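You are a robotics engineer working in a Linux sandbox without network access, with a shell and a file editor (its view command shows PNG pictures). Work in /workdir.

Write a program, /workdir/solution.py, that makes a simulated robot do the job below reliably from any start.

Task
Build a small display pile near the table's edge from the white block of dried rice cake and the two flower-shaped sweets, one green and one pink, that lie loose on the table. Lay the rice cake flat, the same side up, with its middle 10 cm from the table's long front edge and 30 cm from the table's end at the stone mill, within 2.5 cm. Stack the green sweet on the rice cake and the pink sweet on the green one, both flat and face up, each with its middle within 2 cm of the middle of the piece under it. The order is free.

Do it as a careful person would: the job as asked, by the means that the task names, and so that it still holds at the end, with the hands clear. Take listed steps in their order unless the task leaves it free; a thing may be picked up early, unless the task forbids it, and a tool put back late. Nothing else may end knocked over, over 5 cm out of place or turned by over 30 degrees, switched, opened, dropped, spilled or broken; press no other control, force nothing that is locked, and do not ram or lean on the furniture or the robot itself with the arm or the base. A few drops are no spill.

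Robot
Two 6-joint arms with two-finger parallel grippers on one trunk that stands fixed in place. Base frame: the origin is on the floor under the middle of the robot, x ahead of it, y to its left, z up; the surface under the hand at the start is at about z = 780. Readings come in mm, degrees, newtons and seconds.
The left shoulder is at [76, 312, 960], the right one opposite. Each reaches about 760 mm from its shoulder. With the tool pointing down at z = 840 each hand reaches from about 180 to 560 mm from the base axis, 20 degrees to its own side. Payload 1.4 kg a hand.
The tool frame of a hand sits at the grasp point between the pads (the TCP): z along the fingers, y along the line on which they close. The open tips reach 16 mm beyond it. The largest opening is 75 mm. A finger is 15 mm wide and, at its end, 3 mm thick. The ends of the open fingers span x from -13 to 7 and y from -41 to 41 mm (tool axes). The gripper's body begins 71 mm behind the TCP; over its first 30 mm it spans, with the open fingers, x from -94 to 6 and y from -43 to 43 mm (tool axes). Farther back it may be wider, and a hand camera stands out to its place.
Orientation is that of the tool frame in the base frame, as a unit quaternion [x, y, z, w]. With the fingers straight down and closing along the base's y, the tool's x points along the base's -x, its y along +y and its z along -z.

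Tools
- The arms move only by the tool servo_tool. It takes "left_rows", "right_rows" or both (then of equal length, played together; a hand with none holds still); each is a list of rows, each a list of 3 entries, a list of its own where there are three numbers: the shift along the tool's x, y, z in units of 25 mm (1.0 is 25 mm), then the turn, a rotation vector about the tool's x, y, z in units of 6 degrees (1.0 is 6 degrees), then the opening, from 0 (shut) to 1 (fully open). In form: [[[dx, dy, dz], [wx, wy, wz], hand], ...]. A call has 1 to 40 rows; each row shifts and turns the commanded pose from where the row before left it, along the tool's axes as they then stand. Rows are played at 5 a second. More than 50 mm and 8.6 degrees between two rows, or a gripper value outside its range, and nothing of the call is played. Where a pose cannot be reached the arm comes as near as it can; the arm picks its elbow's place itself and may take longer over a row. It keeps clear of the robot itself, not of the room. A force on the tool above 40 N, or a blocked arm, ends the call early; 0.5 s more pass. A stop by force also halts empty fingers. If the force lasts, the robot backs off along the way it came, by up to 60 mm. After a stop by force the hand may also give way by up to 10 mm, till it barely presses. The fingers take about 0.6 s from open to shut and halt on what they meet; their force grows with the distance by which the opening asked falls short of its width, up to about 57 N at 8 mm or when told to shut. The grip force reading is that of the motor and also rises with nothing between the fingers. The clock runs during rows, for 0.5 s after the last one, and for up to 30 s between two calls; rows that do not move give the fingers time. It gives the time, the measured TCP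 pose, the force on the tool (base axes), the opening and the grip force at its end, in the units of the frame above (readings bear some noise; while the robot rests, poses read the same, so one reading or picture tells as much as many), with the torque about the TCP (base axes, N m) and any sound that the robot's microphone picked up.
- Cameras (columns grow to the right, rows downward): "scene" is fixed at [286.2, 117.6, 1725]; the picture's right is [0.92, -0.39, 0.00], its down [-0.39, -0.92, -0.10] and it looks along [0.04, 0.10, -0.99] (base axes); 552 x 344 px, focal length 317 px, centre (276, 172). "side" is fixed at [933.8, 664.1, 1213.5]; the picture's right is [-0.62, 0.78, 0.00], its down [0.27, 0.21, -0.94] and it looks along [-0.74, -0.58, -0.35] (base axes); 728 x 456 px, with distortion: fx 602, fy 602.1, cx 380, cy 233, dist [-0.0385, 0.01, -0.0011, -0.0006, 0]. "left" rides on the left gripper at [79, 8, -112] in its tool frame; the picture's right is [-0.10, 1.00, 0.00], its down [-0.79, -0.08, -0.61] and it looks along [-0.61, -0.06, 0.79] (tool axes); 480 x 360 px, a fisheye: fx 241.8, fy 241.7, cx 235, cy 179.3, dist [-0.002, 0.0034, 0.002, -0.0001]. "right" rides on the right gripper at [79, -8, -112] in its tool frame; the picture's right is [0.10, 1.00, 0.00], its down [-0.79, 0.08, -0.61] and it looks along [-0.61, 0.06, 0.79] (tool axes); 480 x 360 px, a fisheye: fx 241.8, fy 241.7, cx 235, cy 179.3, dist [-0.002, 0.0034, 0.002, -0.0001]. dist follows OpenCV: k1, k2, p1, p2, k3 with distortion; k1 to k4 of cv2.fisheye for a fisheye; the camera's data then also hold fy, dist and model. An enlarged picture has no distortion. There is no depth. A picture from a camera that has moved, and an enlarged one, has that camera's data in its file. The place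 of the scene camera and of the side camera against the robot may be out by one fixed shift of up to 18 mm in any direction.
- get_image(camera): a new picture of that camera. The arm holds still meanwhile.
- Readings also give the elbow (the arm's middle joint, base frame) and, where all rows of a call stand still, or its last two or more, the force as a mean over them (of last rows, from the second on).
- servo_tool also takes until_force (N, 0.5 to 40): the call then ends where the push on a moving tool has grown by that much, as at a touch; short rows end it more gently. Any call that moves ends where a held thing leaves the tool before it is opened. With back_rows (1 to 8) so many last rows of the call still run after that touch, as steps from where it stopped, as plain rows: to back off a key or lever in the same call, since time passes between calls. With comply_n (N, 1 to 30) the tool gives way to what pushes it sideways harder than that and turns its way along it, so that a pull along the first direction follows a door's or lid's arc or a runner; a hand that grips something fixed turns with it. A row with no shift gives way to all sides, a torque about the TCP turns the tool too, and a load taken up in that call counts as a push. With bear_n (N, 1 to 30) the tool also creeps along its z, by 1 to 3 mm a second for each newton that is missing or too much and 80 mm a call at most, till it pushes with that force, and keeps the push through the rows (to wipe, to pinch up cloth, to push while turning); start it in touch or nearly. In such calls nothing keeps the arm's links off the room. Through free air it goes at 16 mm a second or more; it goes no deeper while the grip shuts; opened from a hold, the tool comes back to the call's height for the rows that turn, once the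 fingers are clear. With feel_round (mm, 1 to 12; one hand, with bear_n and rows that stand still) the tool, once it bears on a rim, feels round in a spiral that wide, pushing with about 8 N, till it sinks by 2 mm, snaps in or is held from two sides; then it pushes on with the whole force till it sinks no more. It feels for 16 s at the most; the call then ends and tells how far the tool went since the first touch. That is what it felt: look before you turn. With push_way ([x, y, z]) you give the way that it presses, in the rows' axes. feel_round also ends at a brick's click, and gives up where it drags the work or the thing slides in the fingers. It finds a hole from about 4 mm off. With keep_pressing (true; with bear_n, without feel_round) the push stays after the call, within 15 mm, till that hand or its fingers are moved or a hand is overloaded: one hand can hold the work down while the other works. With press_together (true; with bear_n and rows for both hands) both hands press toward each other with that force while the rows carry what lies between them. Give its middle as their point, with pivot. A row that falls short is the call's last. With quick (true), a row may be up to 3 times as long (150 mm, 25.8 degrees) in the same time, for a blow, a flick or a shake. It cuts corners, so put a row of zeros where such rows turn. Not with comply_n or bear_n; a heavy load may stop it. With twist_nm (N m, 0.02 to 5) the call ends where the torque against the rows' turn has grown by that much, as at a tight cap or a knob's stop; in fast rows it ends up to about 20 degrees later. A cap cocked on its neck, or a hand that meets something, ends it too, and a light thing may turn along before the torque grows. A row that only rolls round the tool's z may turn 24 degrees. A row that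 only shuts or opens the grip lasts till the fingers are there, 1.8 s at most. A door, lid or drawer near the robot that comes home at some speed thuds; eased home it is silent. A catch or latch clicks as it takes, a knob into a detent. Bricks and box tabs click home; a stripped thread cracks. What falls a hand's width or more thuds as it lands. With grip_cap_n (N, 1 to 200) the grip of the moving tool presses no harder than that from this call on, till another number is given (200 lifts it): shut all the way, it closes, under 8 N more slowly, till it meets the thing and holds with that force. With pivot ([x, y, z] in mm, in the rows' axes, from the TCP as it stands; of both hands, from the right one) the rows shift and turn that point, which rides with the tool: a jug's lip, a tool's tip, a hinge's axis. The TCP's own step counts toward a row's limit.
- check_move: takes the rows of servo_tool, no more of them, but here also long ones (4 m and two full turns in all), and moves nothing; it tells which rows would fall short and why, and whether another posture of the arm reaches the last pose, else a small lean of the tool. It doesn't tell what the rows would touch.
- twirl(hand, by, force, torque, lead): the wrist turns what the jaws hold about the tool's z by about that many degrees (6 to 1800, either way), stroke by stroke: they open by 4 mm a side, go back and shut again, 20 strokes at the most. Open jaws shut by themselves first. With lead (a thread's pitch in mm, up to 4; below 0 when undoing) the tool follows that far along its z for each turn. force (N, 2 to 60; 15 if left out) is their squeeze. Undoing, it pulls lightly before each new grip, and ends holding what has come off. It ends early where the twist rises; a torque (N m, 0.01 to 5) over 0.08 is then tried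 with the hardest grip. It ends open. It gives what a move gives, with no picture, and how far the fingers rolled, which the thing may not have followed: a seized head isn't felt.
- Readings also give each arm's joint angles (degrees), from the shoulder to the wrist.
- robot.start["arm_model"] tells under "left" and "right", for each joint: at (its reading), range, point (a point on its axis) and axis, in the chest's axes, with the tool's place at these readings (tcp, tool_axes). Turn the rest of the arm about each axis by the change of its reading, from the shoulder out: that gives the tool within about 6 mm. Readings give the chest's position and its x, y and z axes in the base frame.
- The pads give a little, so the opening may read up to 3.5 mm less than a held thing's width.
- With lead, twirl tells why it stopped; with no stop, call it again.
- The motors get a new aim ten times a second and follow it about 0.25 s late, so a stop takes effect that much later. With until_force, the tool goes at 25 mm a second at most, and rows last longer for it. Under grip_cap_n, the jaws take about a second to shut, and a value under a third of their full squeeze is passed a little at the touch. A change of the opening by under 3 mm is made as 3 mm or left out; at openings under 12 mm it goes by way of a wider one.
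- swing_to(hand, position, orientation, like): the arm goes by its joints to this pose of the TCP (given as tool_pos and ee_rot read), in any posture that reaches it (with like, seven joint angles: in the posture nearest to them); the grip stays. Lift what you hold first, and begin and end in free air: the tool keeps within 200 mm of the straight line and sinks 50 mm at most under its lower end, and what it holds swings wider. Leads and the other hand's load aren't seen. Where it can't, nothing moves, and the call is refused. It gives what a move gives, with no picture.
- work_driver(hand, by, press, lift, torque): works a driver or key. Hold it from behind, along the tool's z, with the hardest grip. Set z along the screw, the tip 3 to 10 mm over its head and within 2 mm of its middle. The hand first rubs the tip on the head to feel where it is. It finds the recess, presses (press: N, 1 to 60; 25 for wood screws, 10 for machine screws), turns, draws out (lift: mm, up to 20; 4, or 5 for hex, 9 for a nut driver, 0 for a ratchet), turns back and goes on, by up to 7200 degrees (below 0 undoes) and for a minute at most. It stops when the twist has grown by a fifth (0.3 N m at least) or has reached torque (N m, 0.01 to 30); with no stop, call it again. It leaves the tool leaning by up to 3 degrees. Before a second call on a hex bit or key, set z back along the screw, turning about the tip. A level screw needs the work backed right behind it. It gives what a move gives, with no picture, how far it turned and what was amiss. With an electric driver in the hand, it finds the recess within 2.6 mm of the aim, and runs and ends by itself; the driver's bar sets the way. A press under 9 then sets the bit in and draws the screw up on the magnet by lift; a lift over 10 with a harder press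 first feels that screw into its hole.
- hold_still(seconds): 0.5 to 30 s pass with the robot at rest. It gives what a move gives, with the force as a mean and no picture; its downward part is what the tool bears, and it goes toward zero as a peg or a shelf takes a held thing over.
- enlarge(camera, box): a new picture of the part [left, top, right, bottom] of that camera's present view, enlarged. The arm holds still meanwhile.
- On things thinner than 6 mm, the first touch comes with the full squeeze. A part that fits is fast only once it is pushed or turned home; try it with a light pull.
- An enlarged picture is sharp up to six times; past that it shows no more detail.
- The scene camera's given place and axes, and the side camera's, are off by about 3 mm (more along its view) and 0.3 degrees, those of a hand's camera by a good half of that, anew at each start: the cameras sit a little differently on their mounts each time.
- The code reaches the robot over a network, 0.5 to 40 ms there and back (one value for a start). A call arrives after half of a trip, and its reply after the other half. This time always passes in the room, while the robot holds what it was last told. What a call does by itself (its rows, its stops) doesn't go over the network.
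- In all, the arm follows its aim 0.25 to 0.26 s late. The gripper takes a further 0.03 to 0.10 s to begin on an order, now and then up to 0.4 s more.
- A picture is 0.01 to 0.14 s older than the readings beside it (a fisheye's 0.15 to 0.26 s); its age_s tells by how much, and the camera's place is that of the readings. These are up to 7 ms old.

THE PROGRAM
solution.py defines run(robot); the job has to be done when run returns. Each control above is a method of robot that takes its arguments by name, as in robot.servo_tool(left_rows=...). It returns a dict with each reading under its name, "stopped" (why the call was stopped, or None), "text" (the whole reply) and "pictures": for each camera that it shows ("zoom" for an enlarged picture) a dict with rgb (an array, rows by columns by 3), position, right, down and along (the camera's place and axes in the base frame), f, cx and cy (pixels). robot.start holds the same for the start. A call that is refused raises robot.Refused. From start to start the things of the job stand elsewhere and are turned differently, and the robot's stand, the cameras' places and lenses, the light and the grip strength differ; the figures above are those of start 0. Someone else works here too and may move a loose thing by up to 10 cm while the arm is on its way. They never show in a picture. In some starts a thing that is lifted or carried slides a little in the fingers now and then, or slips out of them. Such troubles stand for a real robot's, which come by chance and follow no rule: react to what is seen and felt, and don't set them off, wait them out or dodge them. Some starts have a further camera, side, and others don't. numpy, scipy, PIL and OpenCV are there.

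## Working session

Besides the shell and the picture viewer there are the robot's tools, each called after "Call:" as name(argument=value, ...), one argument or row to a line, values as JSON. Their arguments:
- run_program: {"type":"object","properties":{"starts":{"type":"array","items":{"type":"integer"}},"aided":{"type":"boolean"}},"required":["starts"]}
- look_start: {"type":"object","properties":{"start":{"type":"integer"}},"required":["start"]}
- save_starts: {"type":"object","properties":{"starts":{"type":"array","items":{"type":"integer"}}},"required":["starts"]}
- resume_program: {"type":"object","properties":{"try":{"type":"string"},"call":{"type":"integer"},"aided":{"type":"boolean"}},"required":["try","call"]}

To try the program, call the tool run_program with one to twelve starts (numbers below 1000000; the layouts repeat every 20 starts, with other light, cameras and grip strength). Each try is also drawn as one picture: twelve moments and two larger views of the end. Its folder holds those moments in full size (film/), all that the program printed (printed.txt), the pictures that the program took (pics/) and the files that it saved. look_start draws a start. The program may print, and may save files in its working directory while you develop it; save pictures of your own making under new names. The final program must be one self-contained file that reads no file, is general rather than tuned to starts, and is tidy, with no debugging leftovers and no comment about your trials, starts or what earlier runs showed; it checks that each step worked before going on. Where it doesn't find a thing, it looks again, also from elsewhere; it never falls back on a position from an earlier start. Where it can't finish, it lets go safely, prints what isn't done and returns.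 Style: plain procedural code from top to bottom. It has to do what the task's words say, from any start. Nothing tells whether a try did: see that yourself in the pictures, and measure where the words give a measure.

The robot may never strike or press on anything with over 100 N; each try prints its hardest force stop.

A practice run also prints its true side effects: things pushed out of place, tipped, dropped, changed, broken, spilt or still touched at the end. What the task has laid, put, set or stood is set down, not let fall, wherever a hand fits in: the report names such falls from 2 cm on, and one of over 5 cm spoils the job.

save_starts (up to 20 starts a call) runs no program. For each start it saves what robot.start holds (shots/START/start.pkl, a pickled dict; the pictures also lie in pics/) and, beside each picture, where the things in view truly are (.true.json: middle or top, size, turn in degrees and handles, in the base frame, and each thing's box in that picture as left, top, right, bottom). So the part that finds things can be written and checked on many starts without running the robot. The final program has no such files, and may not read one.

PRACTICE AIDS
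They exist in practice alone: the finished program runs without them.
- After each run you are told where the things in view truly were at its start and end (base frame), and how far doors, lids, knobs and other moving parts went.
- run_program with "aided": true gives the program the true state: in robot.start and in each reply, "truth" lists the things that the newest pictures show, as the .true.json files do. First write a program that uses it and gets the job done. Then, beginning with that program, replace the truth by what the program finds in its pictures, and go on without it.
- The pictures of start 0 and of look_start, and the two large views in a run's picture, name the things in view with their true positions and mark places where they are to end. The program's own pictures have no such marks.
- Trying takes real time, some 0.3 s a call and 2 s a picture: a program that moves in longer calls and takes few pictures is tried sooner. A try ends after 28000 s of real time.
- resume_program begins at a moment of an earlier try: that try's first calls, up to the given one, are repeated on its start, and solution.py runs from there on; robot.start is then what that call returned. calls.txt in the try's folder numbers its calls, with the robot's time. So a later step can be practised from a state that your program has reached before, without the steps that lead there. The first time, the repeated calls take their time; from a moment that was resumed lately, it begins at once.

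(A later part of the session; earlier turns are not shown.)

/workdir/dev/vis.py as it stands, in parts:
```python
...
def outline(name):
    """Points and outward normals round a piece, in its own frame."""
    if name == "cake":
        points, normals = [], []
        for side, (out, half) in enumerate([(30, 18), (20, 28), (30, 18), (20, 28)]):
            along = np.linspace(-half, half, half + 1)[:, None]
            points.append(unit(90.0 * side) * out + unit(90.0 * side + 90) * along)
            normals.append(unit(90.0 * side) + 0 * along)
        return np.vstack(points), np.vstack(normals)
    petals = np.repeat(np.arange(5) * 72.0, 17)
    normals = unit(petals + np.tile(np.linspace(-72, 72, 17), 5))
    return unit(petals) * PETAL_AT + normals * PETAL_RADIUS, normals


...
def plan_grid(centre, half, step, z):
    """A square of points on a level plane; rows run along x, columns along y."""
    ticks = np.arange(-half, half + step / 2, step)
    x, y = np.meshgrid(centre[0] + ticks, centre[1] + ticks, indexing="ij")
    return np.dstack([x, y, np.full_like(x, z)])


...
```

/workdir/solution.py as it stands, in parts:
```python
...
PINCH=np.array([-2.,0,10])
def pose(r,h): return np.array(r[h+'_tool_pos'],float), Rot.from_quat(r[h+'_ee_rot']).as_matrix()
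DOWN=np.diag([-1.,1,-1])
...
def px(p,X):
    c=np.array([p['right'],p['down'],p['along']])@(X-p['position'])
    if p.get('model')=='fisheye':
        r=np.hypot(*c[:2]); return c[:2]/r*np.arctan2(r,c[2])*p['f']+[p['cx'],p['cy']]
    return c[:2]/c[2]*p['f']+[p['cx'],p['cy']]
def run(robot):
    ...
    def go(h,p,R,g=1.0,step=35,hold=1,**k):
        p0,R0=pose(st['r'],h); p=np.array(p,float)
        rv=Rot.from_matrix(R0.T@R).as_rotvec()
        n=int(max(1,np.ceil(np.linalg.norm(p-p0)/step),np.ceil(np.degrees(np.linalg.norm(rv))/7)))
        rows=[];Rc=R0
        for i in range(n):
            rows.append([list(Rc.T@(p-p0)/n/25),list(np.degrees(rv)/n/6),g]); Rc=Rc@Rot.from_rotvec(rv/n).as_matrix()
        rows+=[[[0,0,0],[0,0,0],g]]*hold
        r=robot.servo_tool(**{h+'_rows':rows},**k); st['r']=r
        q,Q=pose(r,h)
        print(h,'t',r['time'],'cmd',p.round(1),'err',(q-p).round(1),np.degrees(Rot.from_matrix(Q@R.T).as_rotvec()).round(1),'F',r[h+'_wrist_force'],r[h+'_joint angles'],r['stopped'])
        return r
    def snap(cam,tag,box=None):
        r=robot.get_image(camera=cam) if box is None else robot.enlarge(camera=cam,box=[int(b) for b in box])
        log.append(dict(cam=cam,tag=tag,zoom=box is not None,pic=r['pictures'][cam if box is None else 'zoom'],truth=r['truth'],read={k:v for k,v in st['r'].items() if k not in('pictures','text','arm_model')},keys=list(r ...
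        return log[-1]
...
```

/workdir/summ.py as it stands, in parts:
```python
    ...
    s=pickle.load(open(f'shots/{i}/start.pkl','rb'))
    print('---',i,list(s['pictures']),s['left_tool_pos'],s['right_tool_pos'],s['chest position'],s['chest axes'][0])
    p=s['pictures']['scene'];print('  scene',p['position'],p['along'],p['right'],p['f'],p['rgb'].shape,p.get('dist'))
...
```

View /workdir/pics/a.png

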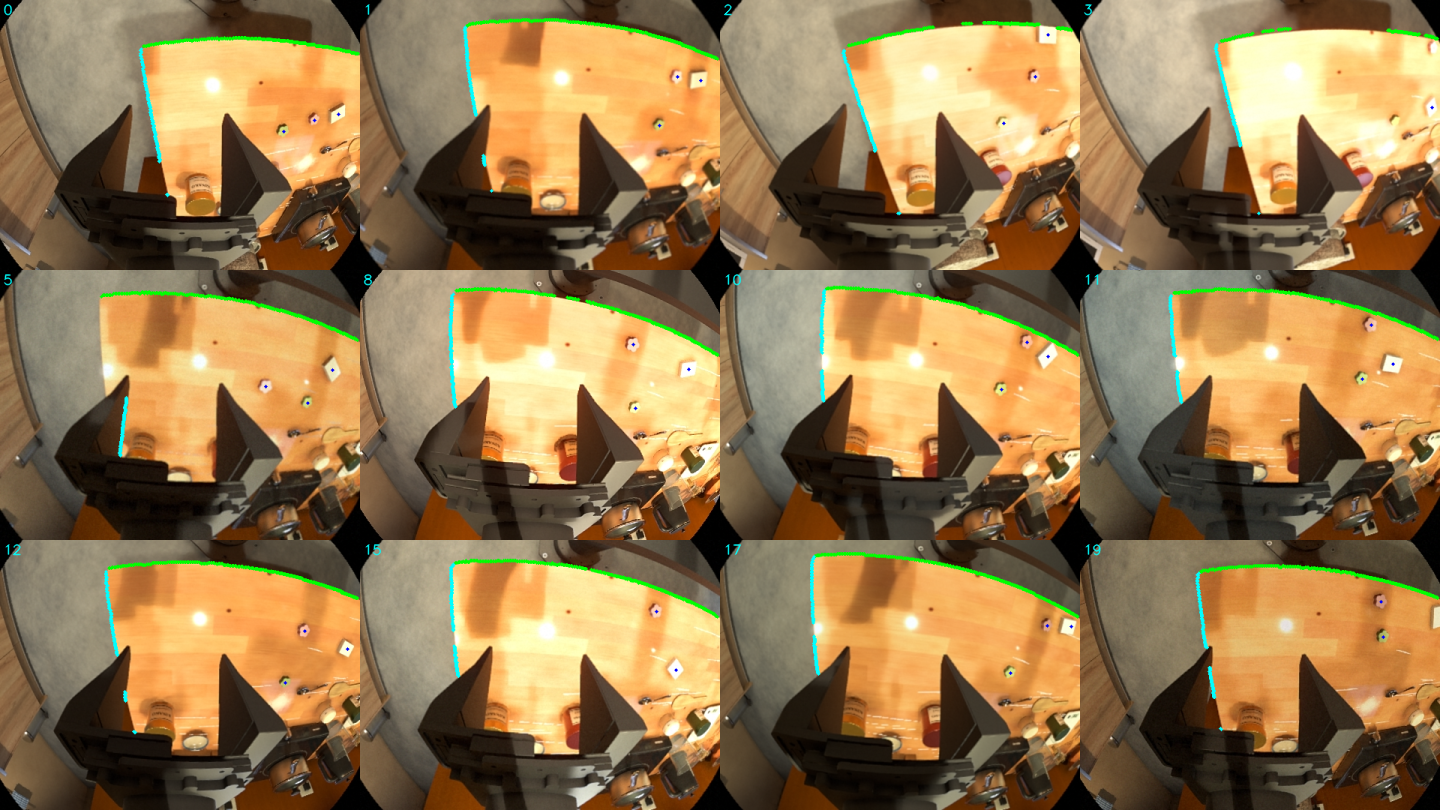

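```bash
cd /workdir && cat > dev/main.py <<'E'
"""Pile a rice cake, a green sweet and a pink sweet near the table's front edge.

The scene camera maps the table and the pieces. A hand's camera then guides each grasp and each
setting down, since the arm's readings are only good to some centimetres. After every move the
table is mapped anew, and the next step follows from what is seen. Units: mm and degrees.

A piece is a dict with its name, its foot (the middle of its underside) and its axes.
"""
import cv2
import numpy as np
from numpy.linalg import norm
from scipy.optimize import least_squares
from scipy.spatial.transform import Rotation

TABLE_Z = 780.0
FROM_FRONT, FROM_END = 100.0, 300.0
WORK_MIDDLE, WORK_RADIUS = np.array([400.0, 40.0, TABLE_Z]), 380.0
UP = np.array([0.0, 0.0, 1.0])

HEIGHT = {"cake": 15.0, "green": 12.0, "pink": 12.0}
BEVEL = {"cake": 2.0, "green": 1.3, "pink": 1.3}
SYMMETRY = {"cake": 180.0, "green": 72.0, "pink": 72.0}
COLOUR = {"cake": (0.1, 0.24), "green": (0.0, 0.58), "pink": (0.33, 0.2)}  # log(R/G), log(G/B)
CAKE_HALF = np.array([30.0, 20.0])
PETAL_AT, PETAL_RADIUS, DOT_RADIUS = 9.3, 7.2, 3.5

SIDE = {"left": 1, "right": -1}
PINCH = np.array([-0.5, 0.0, 11.0])  # where the pads meet a flat piece, in the tool frame
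PINCH_HEIGHT = 9.0
FULL_OPENING = 75.0
GRIP_N = 5.0


# Geometry

def turn(vector):
    return Rotation.from_rotvec(vector, degrees=True).as_matrix()


def turn_of(matrix):
    return Rotation.from_matrix(matrix).as_rotvec(degrees=True)


def unit(angles):
    a = np.radians(angles)
    return np.stack([np.cos(a), np.sin(a), 0 * a], -1)


def heading(vector):
    return np.degrees(np.arctan2(vector[1], vector[0]))


def wrapped(angle, period=360.0):
    return (angle + period / 2) % period - period / 2


def on_level(eye, rays, z):
    return eye + rays * (z - eye[2]) / rays[..., 2:]


def pointing(yaw, tilt):
    """Tool axes with the fingers down, their tips leaning by tilt toward the heading yaw."""
    return turn(UP * yaw) @ turn([0, -tilt, 0]) @ np.diag([-1.0, 1.0, -1.0])


def plan_grid(centre, half, step, z):
    """A square of points on a level plane; rows run along x, columns along y."""
    ticks = np.arange(-half, half + step / 2, step)
    x, y = np.meshgrid(centre[0] + ticks, centre[1] + ticks, indexing="ij")
    return np.dstack([x, y, np.full_like(x, z)])


def top_of(piece):
    return piece["foot"] + piece["axes"][:, 2] * HEIGHT[piece["name"]]


def distance_to(piece, points):
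    """How far points lie outside a piece's rim, seen from above."""
    local = np.abs((points - piece["foot"]) @ piece["axes"])[..., :2]
    if piece["name"] == "cake":
        return norm(np.maximum(local - CAKE_HALF, 0), axis=-1)
    return np.maximum(norm(local, axis=-1) - PETAL_AT - PETAL_RADIUS, 0)


# Pictures

def make_view(picture):
    view = dict(picture)
    u, _, v = np.linalg.svd(np.array([picture["right"], picture["down"], picture["along"]], float).T)
    view["axes"] = u @ v
    view["position"] = np.array(picture["position"], float)
    log = np.log(cv2.GaussianBlur(picture["rgb"].astype(np.float32), (0, 0), 0.8) + 10)
    view["tint"] = np.dstack([log[..., 0] - log[..., 1], log[..., 1] - log[..., 2], 0.25 * log.mean(2)])
    return view


def project(view, points):
    c = (points - view["position"]) @ view["axes"]
    r = np.hypot(c[..., 0], c[..., 1]) + 1e-9
    k = view.get("dist", np.zeros(4))
    if view.get("model") == "fisheye":
        a = np.arctan2(r, c[..., 2])
        a = a * (1 + k[0] * a**2 + k[1] * a**4 + k[2] * a**6 + k[3] * a**8)
    else:
        a = np.minimum(r / np.maximum(c[..., 2], 1e-3), 2.0)
        a = a * (1 + k[0] * a**2 + k[1] * a**4)
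    return c[..., :2] * (a / r)[..., None] * [view["f"], view.get("fy", view["f"])] + [view["cx"], view["cy"]]


def sample(image, pixels):
    grid = (pixels - 0.5).astype(np.float32).reshape(-1, pixels.shape[-2], 2)
    out = cv2.remap(image, grid, None, cv2.INTER_LINEAR, borderMode=cv2.BORDER_REPLICATE)
    return out.reshape(pixels.shape[:-1] + image.shape[2:])


def in_picture(view, pixels):
    return np.all((pixels > 2) & (pixels < np.array(view["rgb"].shape[1::-1]) - 2), -1)


def whole_view(rig, camera):
    return make_view(rig["robot"].get_image(camera=camera)["pictures"][camera])


def enlarged_view(rig, camera, centre, radius):
    """A new picture of what lies within a radius of a point."""
    lens = dict(rig["lenses"][camera])
    if camera in SIDE:
        pinch, axes = tool_pose(rig, camera)
        lens["position"], lens["axes"] = pinch + axes @ lens["position"], axes @ lens["axes"]
    size = np.array(lens["rgb"].shape[1::-1])
    half = np.clip(lens["f"] * np.arctan2(radius, norm(centre - lens["position"])), 32, size.min() / 2)
    middle = np.clip(project(lens, centre), half, size - half)
    box = [int(edge) for edge in np.r_[middle - half, middle + half]]
    return make_view(rig["robot"].enlarge(camera=camera, box=box)["pictures"]["zoom"])


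# Finding the pieces

def outline(name):
    """Points and outward normals round a piece, in its own frame."""
    if name == "cake":
        points, normals = [], []
        for side in range(4):
            out, half = CAKE_HALF[side % 2], int(CAKE_HALF[1 - side % 2] - BEVEL[name])
            along = np.linspace(-half, half, half + 1)[:, None]
            points.append(unit(90.0 * side) * out + unit(90.0 * side + 90) * along)
            normals.append(unit(90.0 * side) + 0 * along)
        return np.vstack(points), np.vstack(normals)
    petals = np.repeat(np.arange(5) * 72.0, 17)
    normals = unit(petals + np.tile(np.linspace(-72, 72, 17), 5))
    return unit(petals) * PETAL_AT + normals * PETAL_RADIUS, normals


def edges(name, eye):
    """Points and directions of the edges of a piece that show from a point given in its frame."""
    points, normals = outline(name)
    sight = eye - points
    facing = np.degrees(np.arctan2(np.sum(normals * sight, 1), sight[:, 2]))
    slope = np.radians(np.where(facing < 0, -facing, np.minimum(45, 4 * facing)))[:, None]
    top = points + UP * HEIGHT[name] + BEVEL[name] * (normals * (np.cos(slope) - 1) + UP * (np.sin(slope) - 1))
    bottom = points + 0.3 * BEVEL[name] * (UP - normals)
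    rims = [(top, normals), (bottom[facing > 8], normals[facing > 8])]
    if name != "cake":
        ring = unit(np.arange(0, 360, 24.0))
        rims.append((ring * DOT_RADIUS + UP * (HEIGHT[name] + 0.5), ring))
    return np.vstack([rim[0] for rim in rims]), np.cross(UP, np.vstack([rim[1] for rim in rims]))


def candidates(view, name, foot, reach, step, count):
    """Likely poses of a piece within reach of a place, from its outline and colour in a plan view."""
    grid = plan_grid(foot, reach + 45, step, foot[2] + HEIGHT[name])
    pixels = project(view, grid)
    blur = max(0.3, 0.5 * step * view["f"] / norm(foot - view["position"]))
    plan = sample(cv2.GaussianBlur(view["tint"], (0, 0), blur), pixels)
    gx, gy = np.gradient(plan, step, axis=(0, 1))
    xx, yy, xy = (gx * gx).sum(2), (gy * gy).sum(2), (gx * gy).sum(2)
    weight = in_picture(view, pixels) / (xx + yy + 0.025**2)
    fields = [cv2.GaussianBlur((f * weight).astype(np.float32), (0, 0), 0.8 / step) for f in (xx - yy, 2 * xy)]
    half = int(50 / step)
    eye = view["position"] - foot
    best, best_yaw = np.full(grid.shape[:2], -1.0), np.zeros(grid.shape[:2])
    for yaw in np.arange(0, SYMMETRY[name], 6.0):
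        spin = turn(UP * yaw)
        points, directions = edges(name, eye @ spin)
        points, d = on_level(eye, points @ spin.T - eye, HEIGHT[name]), directions @ spin.T
        cells = np.clip(np.round(points[:, :2] / step).astype(int), -half, half) + half
        score = 0
        for field, w in zip(fields, (d[:, 1]**2 - d[:, 0]**2, -2 * d[:, 0] * d[:, 1])):
            kernel = np.zeros((2 * half + 1, 2 * half + 1), np.float32)
            np.add.at(kernel, tuple(cells.T), w / len(w))
            score = score + cv2.filter2D(field, -1, kernel, borderType=cv2.BORDER_CONSTANT)
        best_yaw[score > best] = yaw
        best = np.maximum(best, score)
    best -= norm(cv2.GaussianBlur(plan, (0, 0), 4 / step)[..., :2] - COLOUR[name], axis=2)
    best[(norm(grid[..., :2] - foot[:2], axis=2) > reach) | ~in_picture(view, pixels)] = -9
    found = []
    for _ in range(count):
        cell = np.unravel_index(best.argmax(), best.shape)
        found.append({"name": name, "foot": grid[cell] - UP * HEIGHT[name], "axes": turn(UP * best_yaw[cell])})
        best[norm(grid - grid[cell], axis=2) < max(4, reach / 12)] = -9
    return found


def edge_shifts(view, tint, pixels, normals, span, scale):
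    """How far along its normal the nearest strong edge lies from each pixel, and the trust in it."""
    offsets = np.linspace(-1.5 * span, 1.5 * span, 31)
    lines = pixels[:, None] + offsets[:, None] * normals[:, None]
    changes = [norm(sample(tint, lines + 0.7 * way[:, None]) - sample(tint, lines - 0.7 * way[:, None]), axis=2)
               for way in (normals, normals[:, ::-1] * [1, -1])]
    strength = np.maximum(changes[0] - changes[1], 0)
    peak = (strength * np.exp(-0.5 * (offsets / span)**2)).argmax(1)
    near = strength**2 * (np.abs(offsets - offsets[peak, None]) <= max(1.0, 0.3 * scale)) + 1e-12
    contrast = strength[np.arange(len(peak)), peak]
    trust = contrast**2 / (contrast**2 + 0.02**2) * in_picture(view, pixels)
    return (near * offsets).sum(1) / near.sum(1), trust


def fit_piece(view, guess, lean, rise):
    """Pull a piece onto the edges in a picture; lean and rise say how far it may tilt and change height."""
    name, foot, axes = guess["name"], guess["foot"], guess["axes"]
    scale = view["f"] / norm(foot - view["position"])
    tint = cv2.GaussianBlur(view["tint"], (0, 0), max(0.3, 0.15 * scale))
    prior = np.diag([0.02, 0.02, 1 / rise, 1 / lean, 1 / lean, 0.05])**2
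    for width in (3.0, 2.5, 2.0, 1.5, 1.2, 1.0, 0.8, 0.6, 0.6):
        points, directions = edges(name, (view["position"] - foot) @ axes)
        arms = points @ axes.T
        pixels = project(view, foot + arms)
        along = project(view, foot + arms + 0.1 * directions @ axes.T) - pixels
        normals = along[:, ::-1] * [1, -1] / norm(along, axis=1, keepdims=True)
        span = max(1.2, width * scale)
        shifts, trust = edge_shifts(view, tint, pixels, normals, span, scale)
        moves = list(np.eye(3)) + [np.radians(np.cross(axis, arms)) for axis in np.eye(3)]
        slopes = 10 * np.stack([((project(view, foot + arms + 0.1 * m) - pixels) * normals).sum(1) for m in moves], 1)
        back = np.r_[0, 0, guess["foot"][2] - foot[2], np.degrees(np.cross(axes[:, 2], guess["axes"][:, 2]))[:2], 0]
        step = np.zeros(6)
        for sharpness in (0.8, 0.8, 0.5, 0.5):
            weights = trust / (1 + ((shifts - slopes @ step) / (span * sharpness))**2)**2 / (1 + 0.5 * width * scale)**2
            step = np.linalg.solve(slopes.T @ (slopes * weights[:, None]) + prior,
                                   slopes.T @ (weights * shifts) + prior @ back)
        foot, axes = foot + step[:3], turn(step[3:]) @ axes
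    support = np.mean(trust * np.exp(-0.5 * ((shifts - slopes @ step) / max(0.6, 0.35 * scale))**2))
    face = outline(name)[0] * (0.9 if name == "cake" else 0.65) + UP * HEIGHT[name]
    colour = np.median(sample(view["tint"], project(view, foot + face @ axes.T)), 0)[:2]
    return {"name": name, "foot": foot, "axes": axes, "support": support, "off_colour": norm(colour - COLOUR[name])}


def find_in(view, name, foot, reach, lean=4.0, rise=15.0):
    """The piece within reach of a place in a picture, or None."""
    fits = [fit_piece(view, guess, lean, rise) for guess in candidates(view, name, foot, reach, 0.7, 4)]
    fits = [fit for fit in fits if fit["support"] > 0.5 and fit["off_colour"] < 0.33]
    return max(fits, key=lambda fit: fit["support"], default=None)


def look_for(rig, camera, name, foot, reach):
    """The piece within reach of a place, from a new enlarged picture, or None."""
    view = enlarged_view(rig, camera, foot + UP * HEIGHT[name] / 2, reach + (42 if name == "cake" else 26))
    return find_in(view, name, foot, reach, *((0.3, 0.3) if camera == "scene" else ()))


def search(rig, camera, view, name):
    """Look closely at the likely places in a whole picture till the piece is found."""
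    for guess in candidates(view, name, WORK_MIDDLE, WORK_RADIUS, 1.5, 6):
        piece = look_for(rig, camera, name, guess["foot"], 25)
        if piece:
            return piece
    return None


def search_by_hand(rig, name):
    """Look for a piece from above with each hand's camera."""
    for hand, x in (("right", 330), ("left", 330), ("right", 440), ("left", 440)):
        move(rig, hand, np.array([x, SIDE[hand] * 130, TABLE_Z + 170]), pointing(-SIDE[hand] * 15, 0), FULL_OPENING)
        piece = search(rig, hand, whole_view(rig, hand), name)
        park(rig, hand)
        if piece:
            return dict(piece, foot=piece["foot"] * [1, 1, 0] + UP * TABLE_Z, axes=turn(UP * heading(piece["axes"][:, 0])))
    return None


# Measuring the table

def wood_at(view, points):
    """Which of the points show bare wood, and which are in the picture at all."""
    warmth = view["rgb"][..., 0].astype(np.float32) - view["rgb"][..., 2]
    pixels = project(view, points)
    seen = in_picture(view, pixels)
    return seen & (sample(warmth, pixels) > 0.45 * np.percentile(warmth, 90)), seen


def table_edge(view, axis, farthest):
    """Points on the straight border where the table begins along x (axis 0) or along y (axis 1)."""
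    grid = plan_grid([400, -150], 500, 2.0, TABLE_Z)
    wood, seen = wood_at(view, grid)
    labels = cv2.connectedComponents(wood.astype(np.uint8), connectivity=4)[1]
    table = labels == np.bincount(labels[wood], minlength=1).argmax()
    if axis:
        grid, table, seen = grid.swapaxes(0, 1), table.T, seen.T
    first, lanes = table.argmax(0), np.arange(len(grid))
    points = grid[first, lanes] - np.eye(3)[axis]
    points = points[(first > 5) & seen[first - 5, lanes] & (points[:, 0] < farthest)]
    best = points[:0]
    for slope in np.arange(-0.25, 0.25, 0.005) if len(points) else ():
        offsets = points[:, axis] - slope * points[:, 1 - axis]
        close = np.abs(offsets[:, None] - offsets) < 2.0
        best = max(best, points[close[close.sum(1).argmax()]], key=len)
    return best if len(best) >= 40 else None


def end_by_hand(rig, inward, along, front, pieces):
    """Where the table ends along its front edge, from the right hand's camera.

    The front edge and the pieces, whose places are mapped, tell where that camera truly is.
    """
    ends, weights = [], []
    for x, y, yaw in ((70, -200, 10), (50, -150, 0), (60, -250, 20), (90, -220, 0)):
        move(rig, "right", np.array([front + x, y, TABLE_Z + 190]), pointing(yaw, 0), 0)
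        view = whole_view(rig, "right")
        eye, front_points, end_points = view["position"], table_edge(view, 0, front + 80), table_edge(view, 1, front + 220)
        pairs = [(look_for(rig, "right", name, piece["foot"], 60), piece) for name, piece in pieces.items()]
        pairs = [(top_of(seen), top_of(mapped)) for seen, mapped in pairs if seen]
        if front_points is None or end_points is None or not pairs:
            continue

        def misses(p):
            def place(points, z):
                return on_level(eye + p[:3], (points - eye) @ turn(p[3:6]).T, z)
            return np.concatenate([p[:6] / [20, 20, 8, 5, 5, 5],
                                   (place(front_points, TABLE_Z) @ inward - front) * 2 / len(front_points)**0.5,
                                   (place(end_points, TABLE_Z) @ along - p[6]) * 2 / len(end_points)**0.5]
                                  + [place(seen, mapped[2]) - mapped for seen, mapped in pairs])

        fit = least_squares(misses, np.r_[np.zeros(6), end_points[:, 1].mean()])
        if fit.cost < 15:
            ends.append(fit.x[6])
            weights.append(1 / np.linalg.inv(fit.jac.T @ fit.jac)[6, 6])
    park(rig, "right")
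    return np.average(ends, weights=weights) if ends else None


def find_goal(rig, view, pieces):
    """The place for the cake's middle in the scene camera's map, or None."""
    front_points = table_edge(view, 0, 650)
    if front_points is None:
        return None
    inward = unit(-np.degrees(np.arctan(np.polyfit(front_points[:, 1], front_points[:, 0], 1)[0])))
    along = np.cross(UP, inward)
    front = np.mean(front_points @ inward)
    end_points = table_edge(view, 1, front + 340)
    if end_points is not None and np.std(end_points @ along) < 2:
        end = np.mean(end_points @ along)
    else:
        end = end_by_hand(rig, inward, along, front, pieces)
    return None if end is None else inward * (front + FROM_FRONT) + along * (end + FROM_END) + UP * TABLE_Z


# Moving the arms

def tool_pose(rig, hand):
    """The pinch point and the tool's axes, as read."""
    axes = Rotation.from_quat(rig["read"][hand + "_ee_rot"]).as_matrix()
    return np.array(rig["read"][hand + "_tool_pos"]) + axes @ PINCH, axes


def move(rig, hand, pinch, axes, opening, stride=35.0, rest=1, **options):
    """Go straight to a pose. The way is taken from the readings, so a repeat makes up for the arm's lag."""
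    start, start_axes = tool_pose(rig, hand)
    shift = (pinch - axes @ PINCH) - (start - start_axes @ PINCH)
    swing = turn_of(start_axes.T @ axes)
    count = int(max(norm(shift) / stride, norm(swing) / 7)) + 1
    grip = float(opening / FULL_OPENING)
    rows = [[(shift @ start_axes @ turn(swing * i / count) / count / 25).tolist(), (swing / count / 6).tolist(), grip]
            for i in range(count)] + [[[0, 0, 0], [0, 0, 0], grip]] * rest
    rig["read"] = rig["robot"].servo_tool(**{hand + "_rows": rows}, **options)
    return not rig["read"]["stopped"]


def set_fingers(rig, hand, opening):
    move(rig, hand, *tool_pose(rig, hand), opening, rest=5, grip_cap_n=GRIP_N)
    return rig["read"][hand + "_gripper_width"]


def rise_to(rig, hand, z, opening):
    """Go straight up till the pinch point is at a height."""
    for _ in range(3):
        pinch, axes = tool_pose(rig, hand)
        if pinch[2] > z - 4:
            break
        if not move(rig, hand, pinch + UP * (z - pinch[2]), axes, opening, stride=20.0):
            return False
    return True


def park(rig, hand):
    """Take an empty hand up and out of the scene camera's view."""
    place = np.array([280.0, SIDE[hand] * 520.0, TABLE_Z + 210])
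    rise_to(rig, hand, TABLE_Z + 130, rig["read"][hand + "_gripper_width"])
    pinch, axes = tool_pose(rig, hand)
    if norm(pinch - place) > 40:
        if SIDE[hand] * heading(-axes[:, 0]) < -90:
            move(rig, hand, pinch, pointing(azimuth(rig, hand, pinch), 15), FULL_OPENING)
        move(rig, hand, place, pointing(SIDE[hand] * 45, 0), FULL_OPENING, stride=45.0)


# Choosing a hand and a grasp

def azimuth(rig, hand, point):
    return heading(point - rig["robot"].start["arm_model"][hand]["point"][0])


def joint_margin(rig, hand, pinch, axes):
    """How far the joints stay from their stops and from a stretched elbow at a pose; below 0 if out of reach."""
    start = rig["robot"].start
    model = {key: np.array(value, float) for key, value in start["arm_model"][hand].items()}
    target = pinch - axes @ PINCH - start["chest position"]
    angles = np.array([model["axis"][0, 2] * azimuth(rig, hand, pinch), 40, 0, 80, 50, 90, 0])
    for _ in range(12):
        spin, tool, joints = np.eye(3), np.zeros(3), []
        for point, axis, change in zip(model["point"], model["axis"], angles - model["at"]):
            point, axis = spin @ point + tool, spin @ axis
            joints.append((point, axis))
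            swing = turn(axis * change)
            spin, tool = swing @ spin, swing @ (tool - point) + point
        tool = spin @ model["tcp"] + tool
        miss = np.r_[target - tool, turn_of(axes @ model["tool_axes"] @ spin.T)]
        if norm(miss) < 2:
            margins = np.minimum(angles - model["range"][:, 0], model["range"][:, 1] - angles)
            return min(np.delete(margins, 2).min(), (angles[3] - 30) / 2)
        points, ways = np.array(joints).swapaxes(0, 1)
        step = np.linalg.lstsq(np.hstack([np.radians(np.cross(ways, tool - points)), ways]).T, miss, rcond=None)[0]
        angles = angles + step / max(1, np.abs(step).max() / 25)
    return -1


def posture_cost(rig, hand, foot, yaw, tilt):
    """How awkward it is to work at a place with this hand, heading and tilt."""
    margin = np.inf
    for height in (10, 70):
        margin = min(margin, joint_margin(rig, hand, foot + UP * height, pointing(yaw, tilt)))
        if margin < 0:
            return np.inf
    return max(0, 14 - margin)**2 / 20 + ((yaw - azimuth(rig, hand, foot)) / 45)**2


def grip_width(piece, axes):
    if piece["name"] != "cake":
        return 2 * (PETAL_AT + PETAL_RADIUS) - 2
    return 2 * CAKE_HALF[np.abs(axes[:, 1] @ piece["axes"][:, :2]).argmax()]


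def opening_for(width):
    return min(FULL_OPENING, width + 22)


def crowding_cost(view, piece, others, yaw):
    """How near the open fingers come to other things when they go down round a piece."""
    width = grip_width(piece, pointing(yaw, 0))
    sideways = np.array([width / 2 + 7, opening_for(width) / 2 + 4])
    points = np.array([piece["foot"] + unit(yaw) * x + unit(yaw + 90) * y
                       for x in (-8, 0, 8) for y in np.r_[sideways, -sideways]])
    gap = min((distance_to(other, points).min() for other in others), default=np.inf)
    return max(0, 12 - gap)**2 / 4 + 6 * np.mean(~wood_at(view, points)[0])


def plan_carry(rig, view, piece, others, target):
    """The best hand, tilt and headings for taking a piece to a target, or None if no hand can."""
    plans = []
    grasp_step = 90.0 if piece["name"] == "cake" else 36.0
    for hand in SIDE:
        here, there = azimuth(rig, hand, piece["foot"]), azimuth(rig, hand, target)
        yaws = here + wrapped(heading(piece["axes"][:, 0]) + np.arange(0, 360, grasp_step) - here)
        for tilt in (8, 15, 22, 30):
            place_cost, place_yaw = min((posture_cost(rig, hand, target, yaw, tilt) + abs(yaw) / 90, yaw)
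                                        for yaw in (there, there / 2, 0.0))
            for yaw in yaws[np.abs(yaws - here) < 95] if place_cost < np.inf else ():
                cost = (place_cost + posture_cost(rig, hand, piece["foot"], yaw, tilt) + ((tilt - 15) / 8)**2
                        + crowding_cost(view, piece, others, yaw) + 4 * (grip_width(piece, pointing(yaw, 0)) > 50))
                plans.append({"cost": cost, "hand": hand, "tilt": tilt, "yaw": yaw, "place_yaw": place_yaw})
    return min((plan for plan in plans if plan["cost"] < np.inf), key=lambda plan: plan["cost"], default=None)


def free_spot(view, pieces, goal):
    """Bare table between the arms, away from the pieces and from the goal."""
    spots = plan_grid([goal[0] + 15, 0], 180, 15.0, TABLE_Z).reshape(-1, 3)
    spots = spots[np.abs(spots[:, 0] - goal[0] - 15) < 65]
    ring = np.vstack([unit(np.arange(0, 360, 30.0)) * radius for radius in (20, 45)])
    room = np.min([distance_to(piece, spots) for piece in pieces.values()] + [norm(spots - goal, axis=1) - 36], axis=0)
    cost = (norm(spots[:, :2] - [370, 0], axis=1) + 8 * np.maximum(0, 60 - room)
            + 300 * np.mean(~wood_at(view, spots[:, None] + ring)[0], axis=1))
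    return spots[cost.argmin()]


# Picking up and setting down

def grasp_pose(piece, tilt, near):
    """The pinch point and tool axes that grasp a piece, turned as little as possible from the axes near."""
    step = 90 if piece["name"] == "cake" else 36
    axes = max((piece["axes"] @ pointing(yaw, tilt) for yaw in range(0, 360, step)), key=lambda a: np.sum(a * near))
    return piece["foot"] + piece["axes"][:, 2] * PINCH_HEIGHT, axes


def holding(rig, hand, width):
    return abs(rig["read"][hand + "_gripper_width"] - width) < 7


def pick_up(rig, plan, mapped):
    """Grasp a mapped piece. Gives the piece as the hand sees it, or None if it isn't in the fingers."""
    hand, name = plan["hand"], mapped["name"]
    axes = pointing(plan["yaw"], plan["tilt"])
    width = grip_width(mapped, axes)
    opening = opening_for(width)
    move(rig, hand, mapped["foot"] + UP * 140, pointing(azimuth(rig, hand, mapped["foot"]), plan["tilt"]), opening, 45.0)
    move(rig, hand, mapped["foot"] + UP * 80, axes, opening)
    piece = look_for(rig, hand, name, mapped["foot"], 55)
    if not piece:
        return None
    drift, rig["drift"][hand] = rig["drift"][hand], piece["foot"] - mapped["foot"]
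    if norm((rig["drift"][hand] - drift)[:2]) > 32:
        return None
    for gap in (40, 16, 0, 0, 0, 0):
        pinch, axes = grasp_pose(piece, plan["tilt"], tool_pose(rig, hand)[1])
        if not move(rig, hand, pinch + piece["axes"][:, 2] * gap, axes, opening, stride=12.0 if gap else 5.0):
            return None
        piece = look_for(rig, hand, name, piece["foot"], 14)
        if not piece:
            return None
        pinch, axes = grasp_pose(piece, plan["tilt"], axes)
        miss = (tool_pose(rig, hand)[0] - pinch) @ axes @ pointing(0, plan["tilt"]).T
        if np.all(np.abs(miss) < [3.5, 4.5, 2.0]):
            break
    if np.any(np.abs(miss) > [7, 8, 4]):
        return None
    set_fingers(rig, hand, 0)
    return piece if holding(rig, hand, width) else None


def held_piece(rig, hand, view, name, grip):
    """The piece in the fingers as a picture shows it; grip (foot and axes in the tool frame) is brought up to date."""
    pinch, axes = tool_pose(rig, hand)
    guess = {"name": name, "foot": pinch + axes @ grip["foot"], "axes": axes @ grip["axes"]}
    fits = [fit_piece(view, guess, 8.0, 5.0), find_in(view, name, guess["foot"], 14, 8.0, 5.0)]
    piece = max((fit for fit in fits if fit and fit["support"] > 0.45), key=lambda fit: fit["support"], default=guess)
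    grip.update(foot=(piece["foot"] - pinch) @ axes, axes=axes.T @ piece["axes"])
    return piece


def set_down(rig, plan, piece, target, below):
    """Carry the grasped piece low over the table and set it down at a mapped target, on the piece below if any."""
    hand, name = plan["hand"], piece["name"]
    pinch, axes = tool_pose(rig, hand)
    width = rig["read"][hand + "_gripper_width"]
    grip = {"foot": (piece["foot"] - pinch) @ axes, "axes": axes.T @ piece["axes"]}
    seat = target + rig["drift"][hand]
    hover = seat[2] + (22 if below else 28)
    if not rise_to(rig, hand, pinch[2] + hover - piece["foot"][2], 0) or not holding(rig, hand, width):
        return None
    axes = turn(UP * wrapped(plan["place_yaw"] - plan["yaw"])) @ axes
    if not move(rig, hand, np.r_[seat[:2], hover] - axes @ grip["foot"], axes, 0, stride=20.0):
        return None
    up = axes @ grip["axes"][:, 2]
    for gap, reach in ((14, 40), (6, 12)):
        pinch, axes = tool_pose(rig, hand)
        if not holding(rig, hand, width):
            return None
        view = enlarged_view(rig, hand, (seat + pinch) / 2, reach + 45)
        held = held_piece(rig, hand, view, name, grip)
        if below:
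            base = find_in(view, below, seat - up * HEIGHT[below], reach)
            if base:
                seat, up = top_of(base), base["axes"][:, 2]
            elif gap > 10:
                return None
        axes = turn(np.degrees(np.cross(held["axes"][:, 2], up))) @ axes
        if not move(rig, hand, seat + up * gap - axes @ grip["foot"], axes, 0, stride=8.0):
            return None
    for _ in range(12):
        pinch, axes = tool_pose(rig, hand)
        move(rig, hand, pinch - up * 2.5, axes, 0)
        print('   low', name, round((tool_pose(rig, hand)[0] + axes @ grip["foot"] - seat) @ up, 1), rig["read"][hand + "_wrist_force"][2])
        if _ >= 7:
            break
    set_fingers(rig, hand, opening_for(width))
    return dict(held, foot=seat)


def let_go(rig, hand):
    if rig["read"][hand + "_gripper_width"] < 45:
        set_fingers(rig, hand, 60)


def carry(rig, view, pieces, name, target, below, goal):
    piece, others = pieces[name], [other for key, other in pieces.items() if key != name]
    plan = plan_carry(rig, view, piece, others, target)
    if not plan or plan["cost"] > 14:
        spot = free_spot(view, pieces, goal)
        relay = plan_carry(rig, view, piece, others, spot)
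        if relay and (not plan or relay["cost"] < plan["cost"] - 6):
            plan, target, below = relay, spot, None
    if not plan:
        return False
    hand = plan["hand"]
    grasped = pick_up(rig, plan, piece)
    placed = grasped and set_down(rig, plan, grasped, target, below)
    let_go(rig, hand)
    park(rig, hand)
    return bool(placed)


def run(robot):
    rig = {"robot": robot, "read": robot.start, "drift": {hand: np.zeros(3) for hand in SIDE}}
    rig["lenses"] = {camera: make_view(robot.start["pictures"][camera]) for camera in ("scene", *SIDE)}
    for hand in SIDE:
        pinch, axes = tool_pose(rig, hand)
        lens = rig["lenses"][hand]
        lens["position"], lens["axes"] = (lens["position"] - pinch) @ axes, axes.T @ lens["axes"]
        park(rig, hand)
    goal = None
    done = []
    for _ in range(8):
        view = whole_view(rig, "scene")
        pieces = {name: search(rig, "scene", view, name) for name in HEIGHT}
        pieces = {name: piece for name, piece in pieces.items() if piece}
        if goal is None:
            goal = find_goal(rig, view, pieces)
        if "cake" not in done:
            carry(rig, view, pieces, "cake", goal, None, goal)
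            seen = search(rig, "scene", whole_view(rig, "scene"), "cake")
            if norm(seen["foot"] - goal) < 25:
                done.append("cake")
        elif "green" not in done:
            if carry(rig, view, pieces, "green", pieces["cake"]["foot"] + UP * 15, "cake", goal):
                done.append("green")
        elif carry(rig, view, pieces, "pink", pieces["cake"]["foot"] + UP * 27, "green", goal):
            break
E
cat > dev/wrap.py <<'E'


# ---- development logging ----
import pickle as _pk, traceback as _tb
_LOG = []; _PICS = []; _run = run; _print = print
np.set_printoptions(suppress=True, precision=1, linewidth=200)
def print(*a): _LOG.append(' '.join(str(x) for x in a))
def _short(x):
    if isinstance(x, dict):
        if 'foot' in x and 'name' in x:
            return f"{x['name']} {x['foot']} up{np.degrees(x['axes'][:2,2])} yaw{heading(x['axes'][:,0]):.0f} s{x.get('support',0):.2f} c{x.get('off_colour',0):.2f}"
        if 'cost' in x: return str({k: (round(float(v),1) if k != 'hand' else v) for k, v in x.items()})
        return '{..}'
    if isinstance(x, (list, tuple)): return '[' + ', '.join(_short(y) for y in x) + ']'
    return str(x)
def _truth(r):
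    return [(t['name'][:6], np.array(t['centre']), round(t.get('yaw', 0))) for t in r.get('truth', []) if 'cake' in t['name'] or 'sweet' in t['name']]
class _Robot:
    def __init__(s, r): s.r = r; s.start = r.start; s.Refused = r.Refused; s.n = 0; s.truth = None
    def __getattr__(s, k):
        def f(**a):
            out = getattr(s.r, k)(**a); s.n += 1
            if k == 'servo_tool':
                h = 'left' if 'left_rows' in a else 'right'
                print(f"#{s.n} t{out['time']} {h[0]} rows{len(a[h+'_rows'])} {np.array(out[h+'_tool_pos'])} F{out[h+'_wrist_force']} w{out[h+'_gripper_width']} g{out[h+'_grip_force']} j{np.round(out[h+'_joint angles']).astype(int).tolist()}", out['stopped'] or '', [l for l in out['text'].split('\n') if 'sound' in l or 'heard' in l or 'short' in l] or '')
            else:
                print(f'#{s.n} {k}', a, _truth(out) or ''); s.truth = out.get('truth')
                for p in out.get('pictures', {}).values(): p['n'] = s.n
            return out
        return f
def _logged(name):
    fn = globals()[name]
    def g(*a, **k):
        out = fn(*a, **k)
        print('  >', name, _short(out))
        if name in ('find_in', 'held_piece'):
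            v = a[0] if name == 'find_in' else a[2]
            _PICS.append(dict(fn=name, view={q: w for q, w in v.items() if q != 'tint'}, args=a[1:] if name == 'find_in' else a[3:], out=out))
        return out
    globals()[name] = g
for _n in ('find_in', 'held_piece', 'plan_carry', 'find_goal', 'end_by_hand', 'pick_up', 'set_down', 'carry', 'free_spot', 'search_by_hand', 'next_step', 'well_seated'):
    if _n in globals(): _logged(_n)
def run(robot):
    try: _run(_Robot(robot))
    except Exception: print(_tb.format_exc()); _print('CRASH', _tb.format_exc()[-400:])
    open('dbg.txt', 'w').write('\n'.join(_LOG)); _pk.dump(_PICS, open('fits.pkl', 'wb'))
    _print(len(_LOG), 'lines;', _LOG[-1][:150])
E
cat > dev/build.sh <<'E'
#!/bin/bash
cd /workdir; cat dev/main.py $1 dev/wrap.py > solution.py; python -m py_compile solution.py && wc -l dev/main.py
E
chmod +x dev/build.sh; dev/build.sh
cat > dev/t6.py <<'E'
import sys;sys.path.insert(0,'/workdir/dev')
from main import *
import pickle,time,json,types
np.set_printoptions(suppress=True,linewidth=200,precision=1)
for s in range(20):
    st=pickle.load(open(f'/workdir/shots/{s}/start.pkl','rb'))
    T=json.load(open(f'/workdir/shots/{s}/pics/000_scene.true.json'))['things']
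    T0=[t for t in T if 'cake' in t['name'] or 'sweet' in t['name']]
    strip=[t for t in T if 'strip' in t['name']][0]['top'];goal=np.array([strip[0]-40,strip[1]-450,780.])
    rig={'robot':types.SimpleNamespace(start=st)};v=make_view(st['pictures']['scene'])
    P={n:dict(name=n,foot=np.r_[t['centre'][:2],780.],axes=turn(UP*t['yaw'])) for n,t in zip(HEIGHT,T0)}
    r=f'{s} goal {goal[:2]}';t0=time.time()
    for n,z in zip(P,(0,15,27)):
        p=plan_carry(rig,v,P[n],[q for k,q in P.items() if k!=n],goal+UP*z)
        r+=f" | {P[n]['foot'][:2].round()} "+(f"{p['hand'][0]} c{p['cost']:.1f} t{p['tilt']} y{p['yaw']:.0f}>{p['place_yaw']:.0f} w{grip_width(P[n],pointing(p['yaw'],0)):.0f}" if p else 'NONE')
    print(r,round(time.time()-t0,1))
E
python dev/t6.py
```

```text
633 dev/main.py
0 goal [420. -70.] | [491. 127.] l c2.3 t22 y-68>-46 w40 | [529. -61.] r c1.2 t22 y44>16 w31 | [505.  36.] l c3.5 t22 y-68>-46 w31 0.4
1 goal [ 370. -170.] | [337.  60.] r c3.1 t15 y106>11 w40 | [474. -27.] r c0.2 t15 y25>11 w31 | [343. -20.] r c0.2 t15 y43>11 w31 0.3
2 goal [ 420. -120.] | [336.  22.] r c4.0 t15 y90>13 w40 | [555. -95.] r c1.1 t22 y23>13 w31 | [437. -12.] r c0.4 t15 y54>13 w31 0.4
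3 goal [420. -70.] | [521. 207.] l c2.6 t22 y40>-46 w40 | [552.  53.] l c4.3 t30 y-51>-46 w31 | [340. 149.] r c2.7 t22 y73>16 w31 0.4
4 goal [ 370. -170.] | [360. 138.] r c1.3 t22 y80>11 w40 | [502. -26.] r c1.1 t22 y49>11 w31 | [386. -37.] r c0.2 t15 y42>11 w31 0.3
5 goal [ 320. -170.] | [317.  81.] r c2.2 t15 y52>13 w40 | [418.  31.] r c1.7 t15 y86>13 w31 | [ 387. -108.] r c1.4 t15 y80>13 w31 0.4
6 goal [ 320. -120.] | [369. 133.] l c5.2 t15 y-16>-58 w40 | [440.   2.] r c0.5 t15 y54>17 w31 | [320. -49.] r c0.4 t15 y38>17 w31 0.4
7 goal [ 370. -120.] | [422. 169.] l c1.4 t22 y-13>-54 w40 | [483. -12.] l c1.4 t22 y-38>-54 w31 | [460.  49.] r c1.0 t22 y44>15 w31 0.4
8 goal [320. -70.] | [293. 203.] l c1.8 t15 y-71>-55 w40 | [427.  69.] l c0.7 t15 y-47>-55 w31 | [279.   2.] r c0.9 t15 y25>21 w31 0.4
9 goal [ 420. -120.] | [391. 187.] l c6.8 t22 y42>-49 w40 | [550.  99.] l c4.1 t30 y-13>-49 w31 | [366.  88.] r c0.3 t15 y45>13 w31 0.4
10 goal [ 320. -120.] | [260.  99.] l c0.7 t15 y-34>-58 w40 | [375.  -5.] r c0.4 t15 y50>17 w31 | [248.  20.] r c0.8 t15 y28>17 w31 0.4
11 goal [320. -70.] | [325. 133.] r c4.4 t15 y91>21 w40 | [375.  51.] l c0.6 t15 y-46>-55 w31 | [248.  38.] l c2.5 t15 y-11>-55 w31 0.5
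12 goal [ 370. -120.] | [419. 202.] l c5.1 t22 y-102>-54 w40 | [533.   2.] l c4.1 t30 y-40>-54 w31 | [386.   6.] r c0.3 t15 y33>15 w31 0.4
13 goal [ 370. -120.] | [420.  22.] r c0.6 t15 y16>15 w40 | [500. -92.] r c0.3 t15 y32>15 w31 | [334. -57.] r c0.4 t15 y28>15 w31 0.4
14 goal [ 370. -170.] | [316. 127.] r c3.7 t22 y131>11 w40 | [510. -32.] r c1.0 t22 y25>11 w31 | [361.  27.] r c0.2 t15 y43>11 w31 0.3
15 goal [ 320. -120.] | [407. 151.] r c3.9 t30 y59>17 w40 | [467. -80.] r c0.4 t15 y37>17 w31 | [269.  16.] r c0.3 t15 y57>17 w31 0.4
16 goal [ 420. -120.] | [403. 211.] l c4.0 t22 y-47>-49 w40 | [472.  80.] r c3.8 t30 y56>13 w31 | [415.  99.] r c1.1 t22 y61>13 w31 0.4
17 goal [ 320. -170.] | [257. 144.] r c0.8 t15 y99>13 w40 | [419.  -1.] l c1.9 t22 y-48>-61 w31 | [277.  58.] r c0.4 t15 y76>13 w31 0.3
18 goal [ 370. -120.] | [386. 186.] l c1.4 t22 y-26>-54 w40 | [426.  95.] l c1.5 t22 y-43>-54 w31 | [301.  87.] r c0.3 t15 y66>15 w31 0.3
19 goal [370. -70.] | [321. 224.] l c2.7 t15 y19>-50 w40 | [396.  31.] r c0.8 t15 y75>18 w31 | [316.   4.] r c0.4 t15 y59>18 w31 0.3
```

Call:
run_program(
  starts=[1,5,10],
  aided=true,
)

```text
start 1: the program ran to its end; ended at 173 s after 154 calls; force stops 0; side effects: none; picture: runs/004_start1/film.png
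truly, at the start (base frame, mm): dried rice cake middle [337.0, 60.0, 787.0], turned 106.0 degrees; table front strip top [410.0, 280.0, 780.0], turned -90.0 degrees; pressed sugar sweet middle [474.0, -27.0, 786.0], turned -83.0 degrees; pressed sugar sweet middle [343.0, -20.0, 786.0], turned -137.0 degrees; tin lid middle [630.0, -170.0, 859.0], turned -98.0 degrees; soybean tin middle [630.0, -170.0, 822.0], turned -98.0 degrees; teaspoon middle [565.0, 80.0, 787.0], turned -84.0 degrees; wooden paddle middle [575.0, 282.0, 784.0], turned -86.0 degrees; tin lid middle [630.0, -380.0, 859.0], turned -98.0 degrees; soybean flour tin middle [630.0, -380.0, 822.0], turned -98.0 degrees; kitchen timer dial middle [660.0, 190.0, 828.0], turned to 0.0 degrees (shut 0.0, open 355.0); kitchen timer middle [660.0, 190.0, 797.0], turned -90.0 degrees; tin lid middle [655.0, 360.0, 859.0], turned -98.0 degrees; matcha tin middle [655.0, 360.0, 822.0], turned -98.0 degrees
truly, at the end (base frame, mm): dried rice cake middle [369.0, -175.0, 787.0], turned 10.0 degrees; table front strip top [410.0, 280.0, 780.0], turned -90.0 degrees; pressed sugar sweet middle [371.0, -173.0, 801.0], turned -98.0 degrees; pressed sugar sweet middle [369.0, -172.0, 814.0], turned -134.0 degrees; tin lid middle [630.0, -380.0, 859.0], turned -98.0 degrees; kitchen scale tare button middle [632.0, 460.0, 799.0], slid to -0.0 (shut 0.0, open 2.0); soybean flour tin middle [630.0, -380.0, 822.0], turned -98.0 degrees; tin lid middle [655.0, 360.0, 859.0], turned -98.0 degrees; matcha tin middle [655.0, 360.0, 822.0], turned -98.0 degrees
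truly, parts that move: kitchen timer dial turns from 0 (shut) to 355 (open) degrees: 0 at the start, 0 to 0 on the way, 0 at the end; kitchen scale tare button slides from 0 (shut) to 2 (open) mm: -0 at the start, -0 to -0 on the way, -0 at the end; induction plate heat dial turns from 210 (shut) to 0 (open) degrees: 210 at the start, 210 to 210 on the way, 210 at the end
257 lines;   > carry True

start 5: the program ran to its end; ended at 226 s after 199 calls; force stops 0; side effects: rice cake broken; picture: runs/004_start5/film.png
truly, at the start (base frame, mm): dried rice cake middle [317.0, 81.0, 787.0], turned -128.0 degrees; table front strip top [360.0, 280.0, 780.0], turned -90.0 degrees; pressed sugar sweet middle [418.0, 31.0, 786.0], turned -58.0 degrees; pressed sugar sweet middle [387.0, -108.0, 786.0], turned 152.0 degrees; teaspoon middle [515.0, 80.0, 787.0], turned -84.0 degrees; tin lid middle [580.0, -170.0, 859.0], turned -98.0 degrees; wooden paddle middle [525.0, 282.0, 784.0], turned -86.0 degrees; kitchen timer dial middle [610.0, 190.0, 828.0], turned to 0.0 degrees (shut 0.0, open 355.0); soybean tin middle [580.0, -170.0, 822.0], turned -98.0 degrees; kitchen timer middle [610.0, 190.0, 797.0], turned -90.0 degrees; tin lid middle [580.0, -380.0, 859.0], turned -98.0 degrees; induction plate heat dial middle [689.0, 40.0, 817.0], turned to 210.0 degrees (shut 210.0, open 0.0); soybean flour tin middle [580.0, -380.0, 822.0], turned -98.0 degrees; tin lid middle [605.0, 360.0, 859.0], turned -98.0 degrees; matcha tin middle [605.0, 360.0, 822.0], turned -98.0 degrees
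truly, at the end (base frame, mm): dried rice cake middle [321.0, -160.0, 785.0], turned -167.0 degrees; table front strip top [360.0, 280.0, 780.0], turned -90.0 degrees; pressed sugar sweet middle [324.0, -161.0, 798.0], turned -93.0 degrees; pressed sugar sweet middle [323.0, -160.0, 811.0], turned 123.0 degrees; tin lid middle [580.0, -380.0, 859.0], turned -98.0 degrees; kitchen scale tare button middle [582.0, 460.0, 799.0], slid to -0.0 (shut 0.0, open 2.0); soybean flour tin middle [580.0, -380.0, 822.0], turned -98.0 degrees; tin lid middle [605.0, 360.0, 859.0], turned -98.0 degrees; matcha tin middle [605.0, 360.0, 822.0], turned -98.0 degrees; wooden paddle middle [525.0, 282.0, 784.0], turned -86.0 degrees; kitchen scale middle [665.0, 520.0, 789.0], turned -87.0 degrees
truly, parts that move: kitchen timer dial turns from 0 (shut) to 355 (open) degrees: 0 at the start, 0 to 0 on the way, 0 at the end; induction plate heat dial turns from 210 (shut) to 0 (open) degrees: 210 at the start, 210 to 210 on the way, 210 at the end; kitchen scale tare button slides from 0 (shut) to 2 (open) mm: -0 at the start, -0 to -0 on the way, -0 at the end
333 lines;   > carry True

start 10: the program ran to its end; ended at 206 s after 191 calls; force stops 0; side effects: rice cake was dropped, not set down; dried rice cake was let fall 12 cm into its place; picture: runs/004_start10/film.png
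truly, at the start (base frame, mm): dried rice cake middle [260.0, 99.0, 787.0], turned -34.0 degrees; table front strip top [360.0, 330.0, 780.0], turned -90.0 degrees; pressed sugar sweet middle [375.0, -5.0, 786.0], turned 86.0 degrees; pressed sugar sweet middle [248.0, 20.0, 786.0], turned 172.0 degrees; teaspoon middle [515.0, 130.0, 787.0], turned -84.0 degrees; tin lid middle [580.0, -120.0, 859.0], turned -98.0 degrees; wooden paddle middle [525.0, 332.0, 784.0], turned -86.0 degrees; kitchen timer dial middle [610.0, 240.0, 828.0], turned to 0.0 degrees (shut 0.0, open 355.0); tin lid middle [580.0, -330.0, 859.0], turned -98.0 degrees; soybean tin middle [580.0, -120.0, 822.0], turned -98.0 degrees; kitchen timer middle [610.0, 240.0, 797.0], turned -90.0 degrees; soybean flour tin middle [580.0, -330.0, 822.0], turned -98.0 degrees; tin lid middle [605.0, 410.0, 859.0], turned -98.0 degrees; induction plate heat dial middle [689.0, 90.0, 817.0], turned to 210.0 degrees (shut 210.0, open 0.0); matcha tin middle [605.0, 410.0, 822.0], turned -98.0 degrees; small dish middle [708.0, -230.0, 792.0], turned -90.0 degrees
truly, at the end (base frame, mm): dried rice cake middle [280.0, -6.0, 787.0], turned -48.0 degrees; table front strip top [360.0, 330.0, 780.0], turned -90.0 degrees; pressed sugar sweet middle [375.0, -5.0, 786.0], turned 86.0 degrees; pressed sugar sweet middle [225.0, -3.0, 786.0], turned 145.0 degrees; kitchen scale tare button middle [582.0, 510.0, 799.0], slid to -0.0 (shut 0.0, open 2.0); tin lid middle [605.0, 410.0, 859.0], turned -98.0 degrees; tin lid middle [580.0, -330.0, 859.0], turned -98.0 degrees; wooden paddle middle [525.0, 332.0, 784.0], turned -86.0 degrees; matcha tin middle [605.0, 410.0, 822.0], turned -98.0 degrees; soybean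 flour tin middle [580.0, -330.0, 822.0], turned -98.0 degrees; kitchen scale middle [665.0, 570.0, 789.0], turned -87.0 degrees
truly, parts that move: kitchen timer dial turns from 0 (shut) to 355 (open) degrees: 0 at the start, 0 to 0 on the way, 0 at the end; induction plate heat dial turns from 210 (shut) to 0 (open) degrees: 210 at the start, 210 to 210 on the way, 210 at the end; kitchen scale tare button slides from 0 (shut) to 2 (open) mm: -0 at the start, -0 to -0 on the way, -0 at the end
301 lines;   > find_in cake [283.8 -11.5 780. ] up[-0.  -0.1] yaw132 s0.85 c0.04
```

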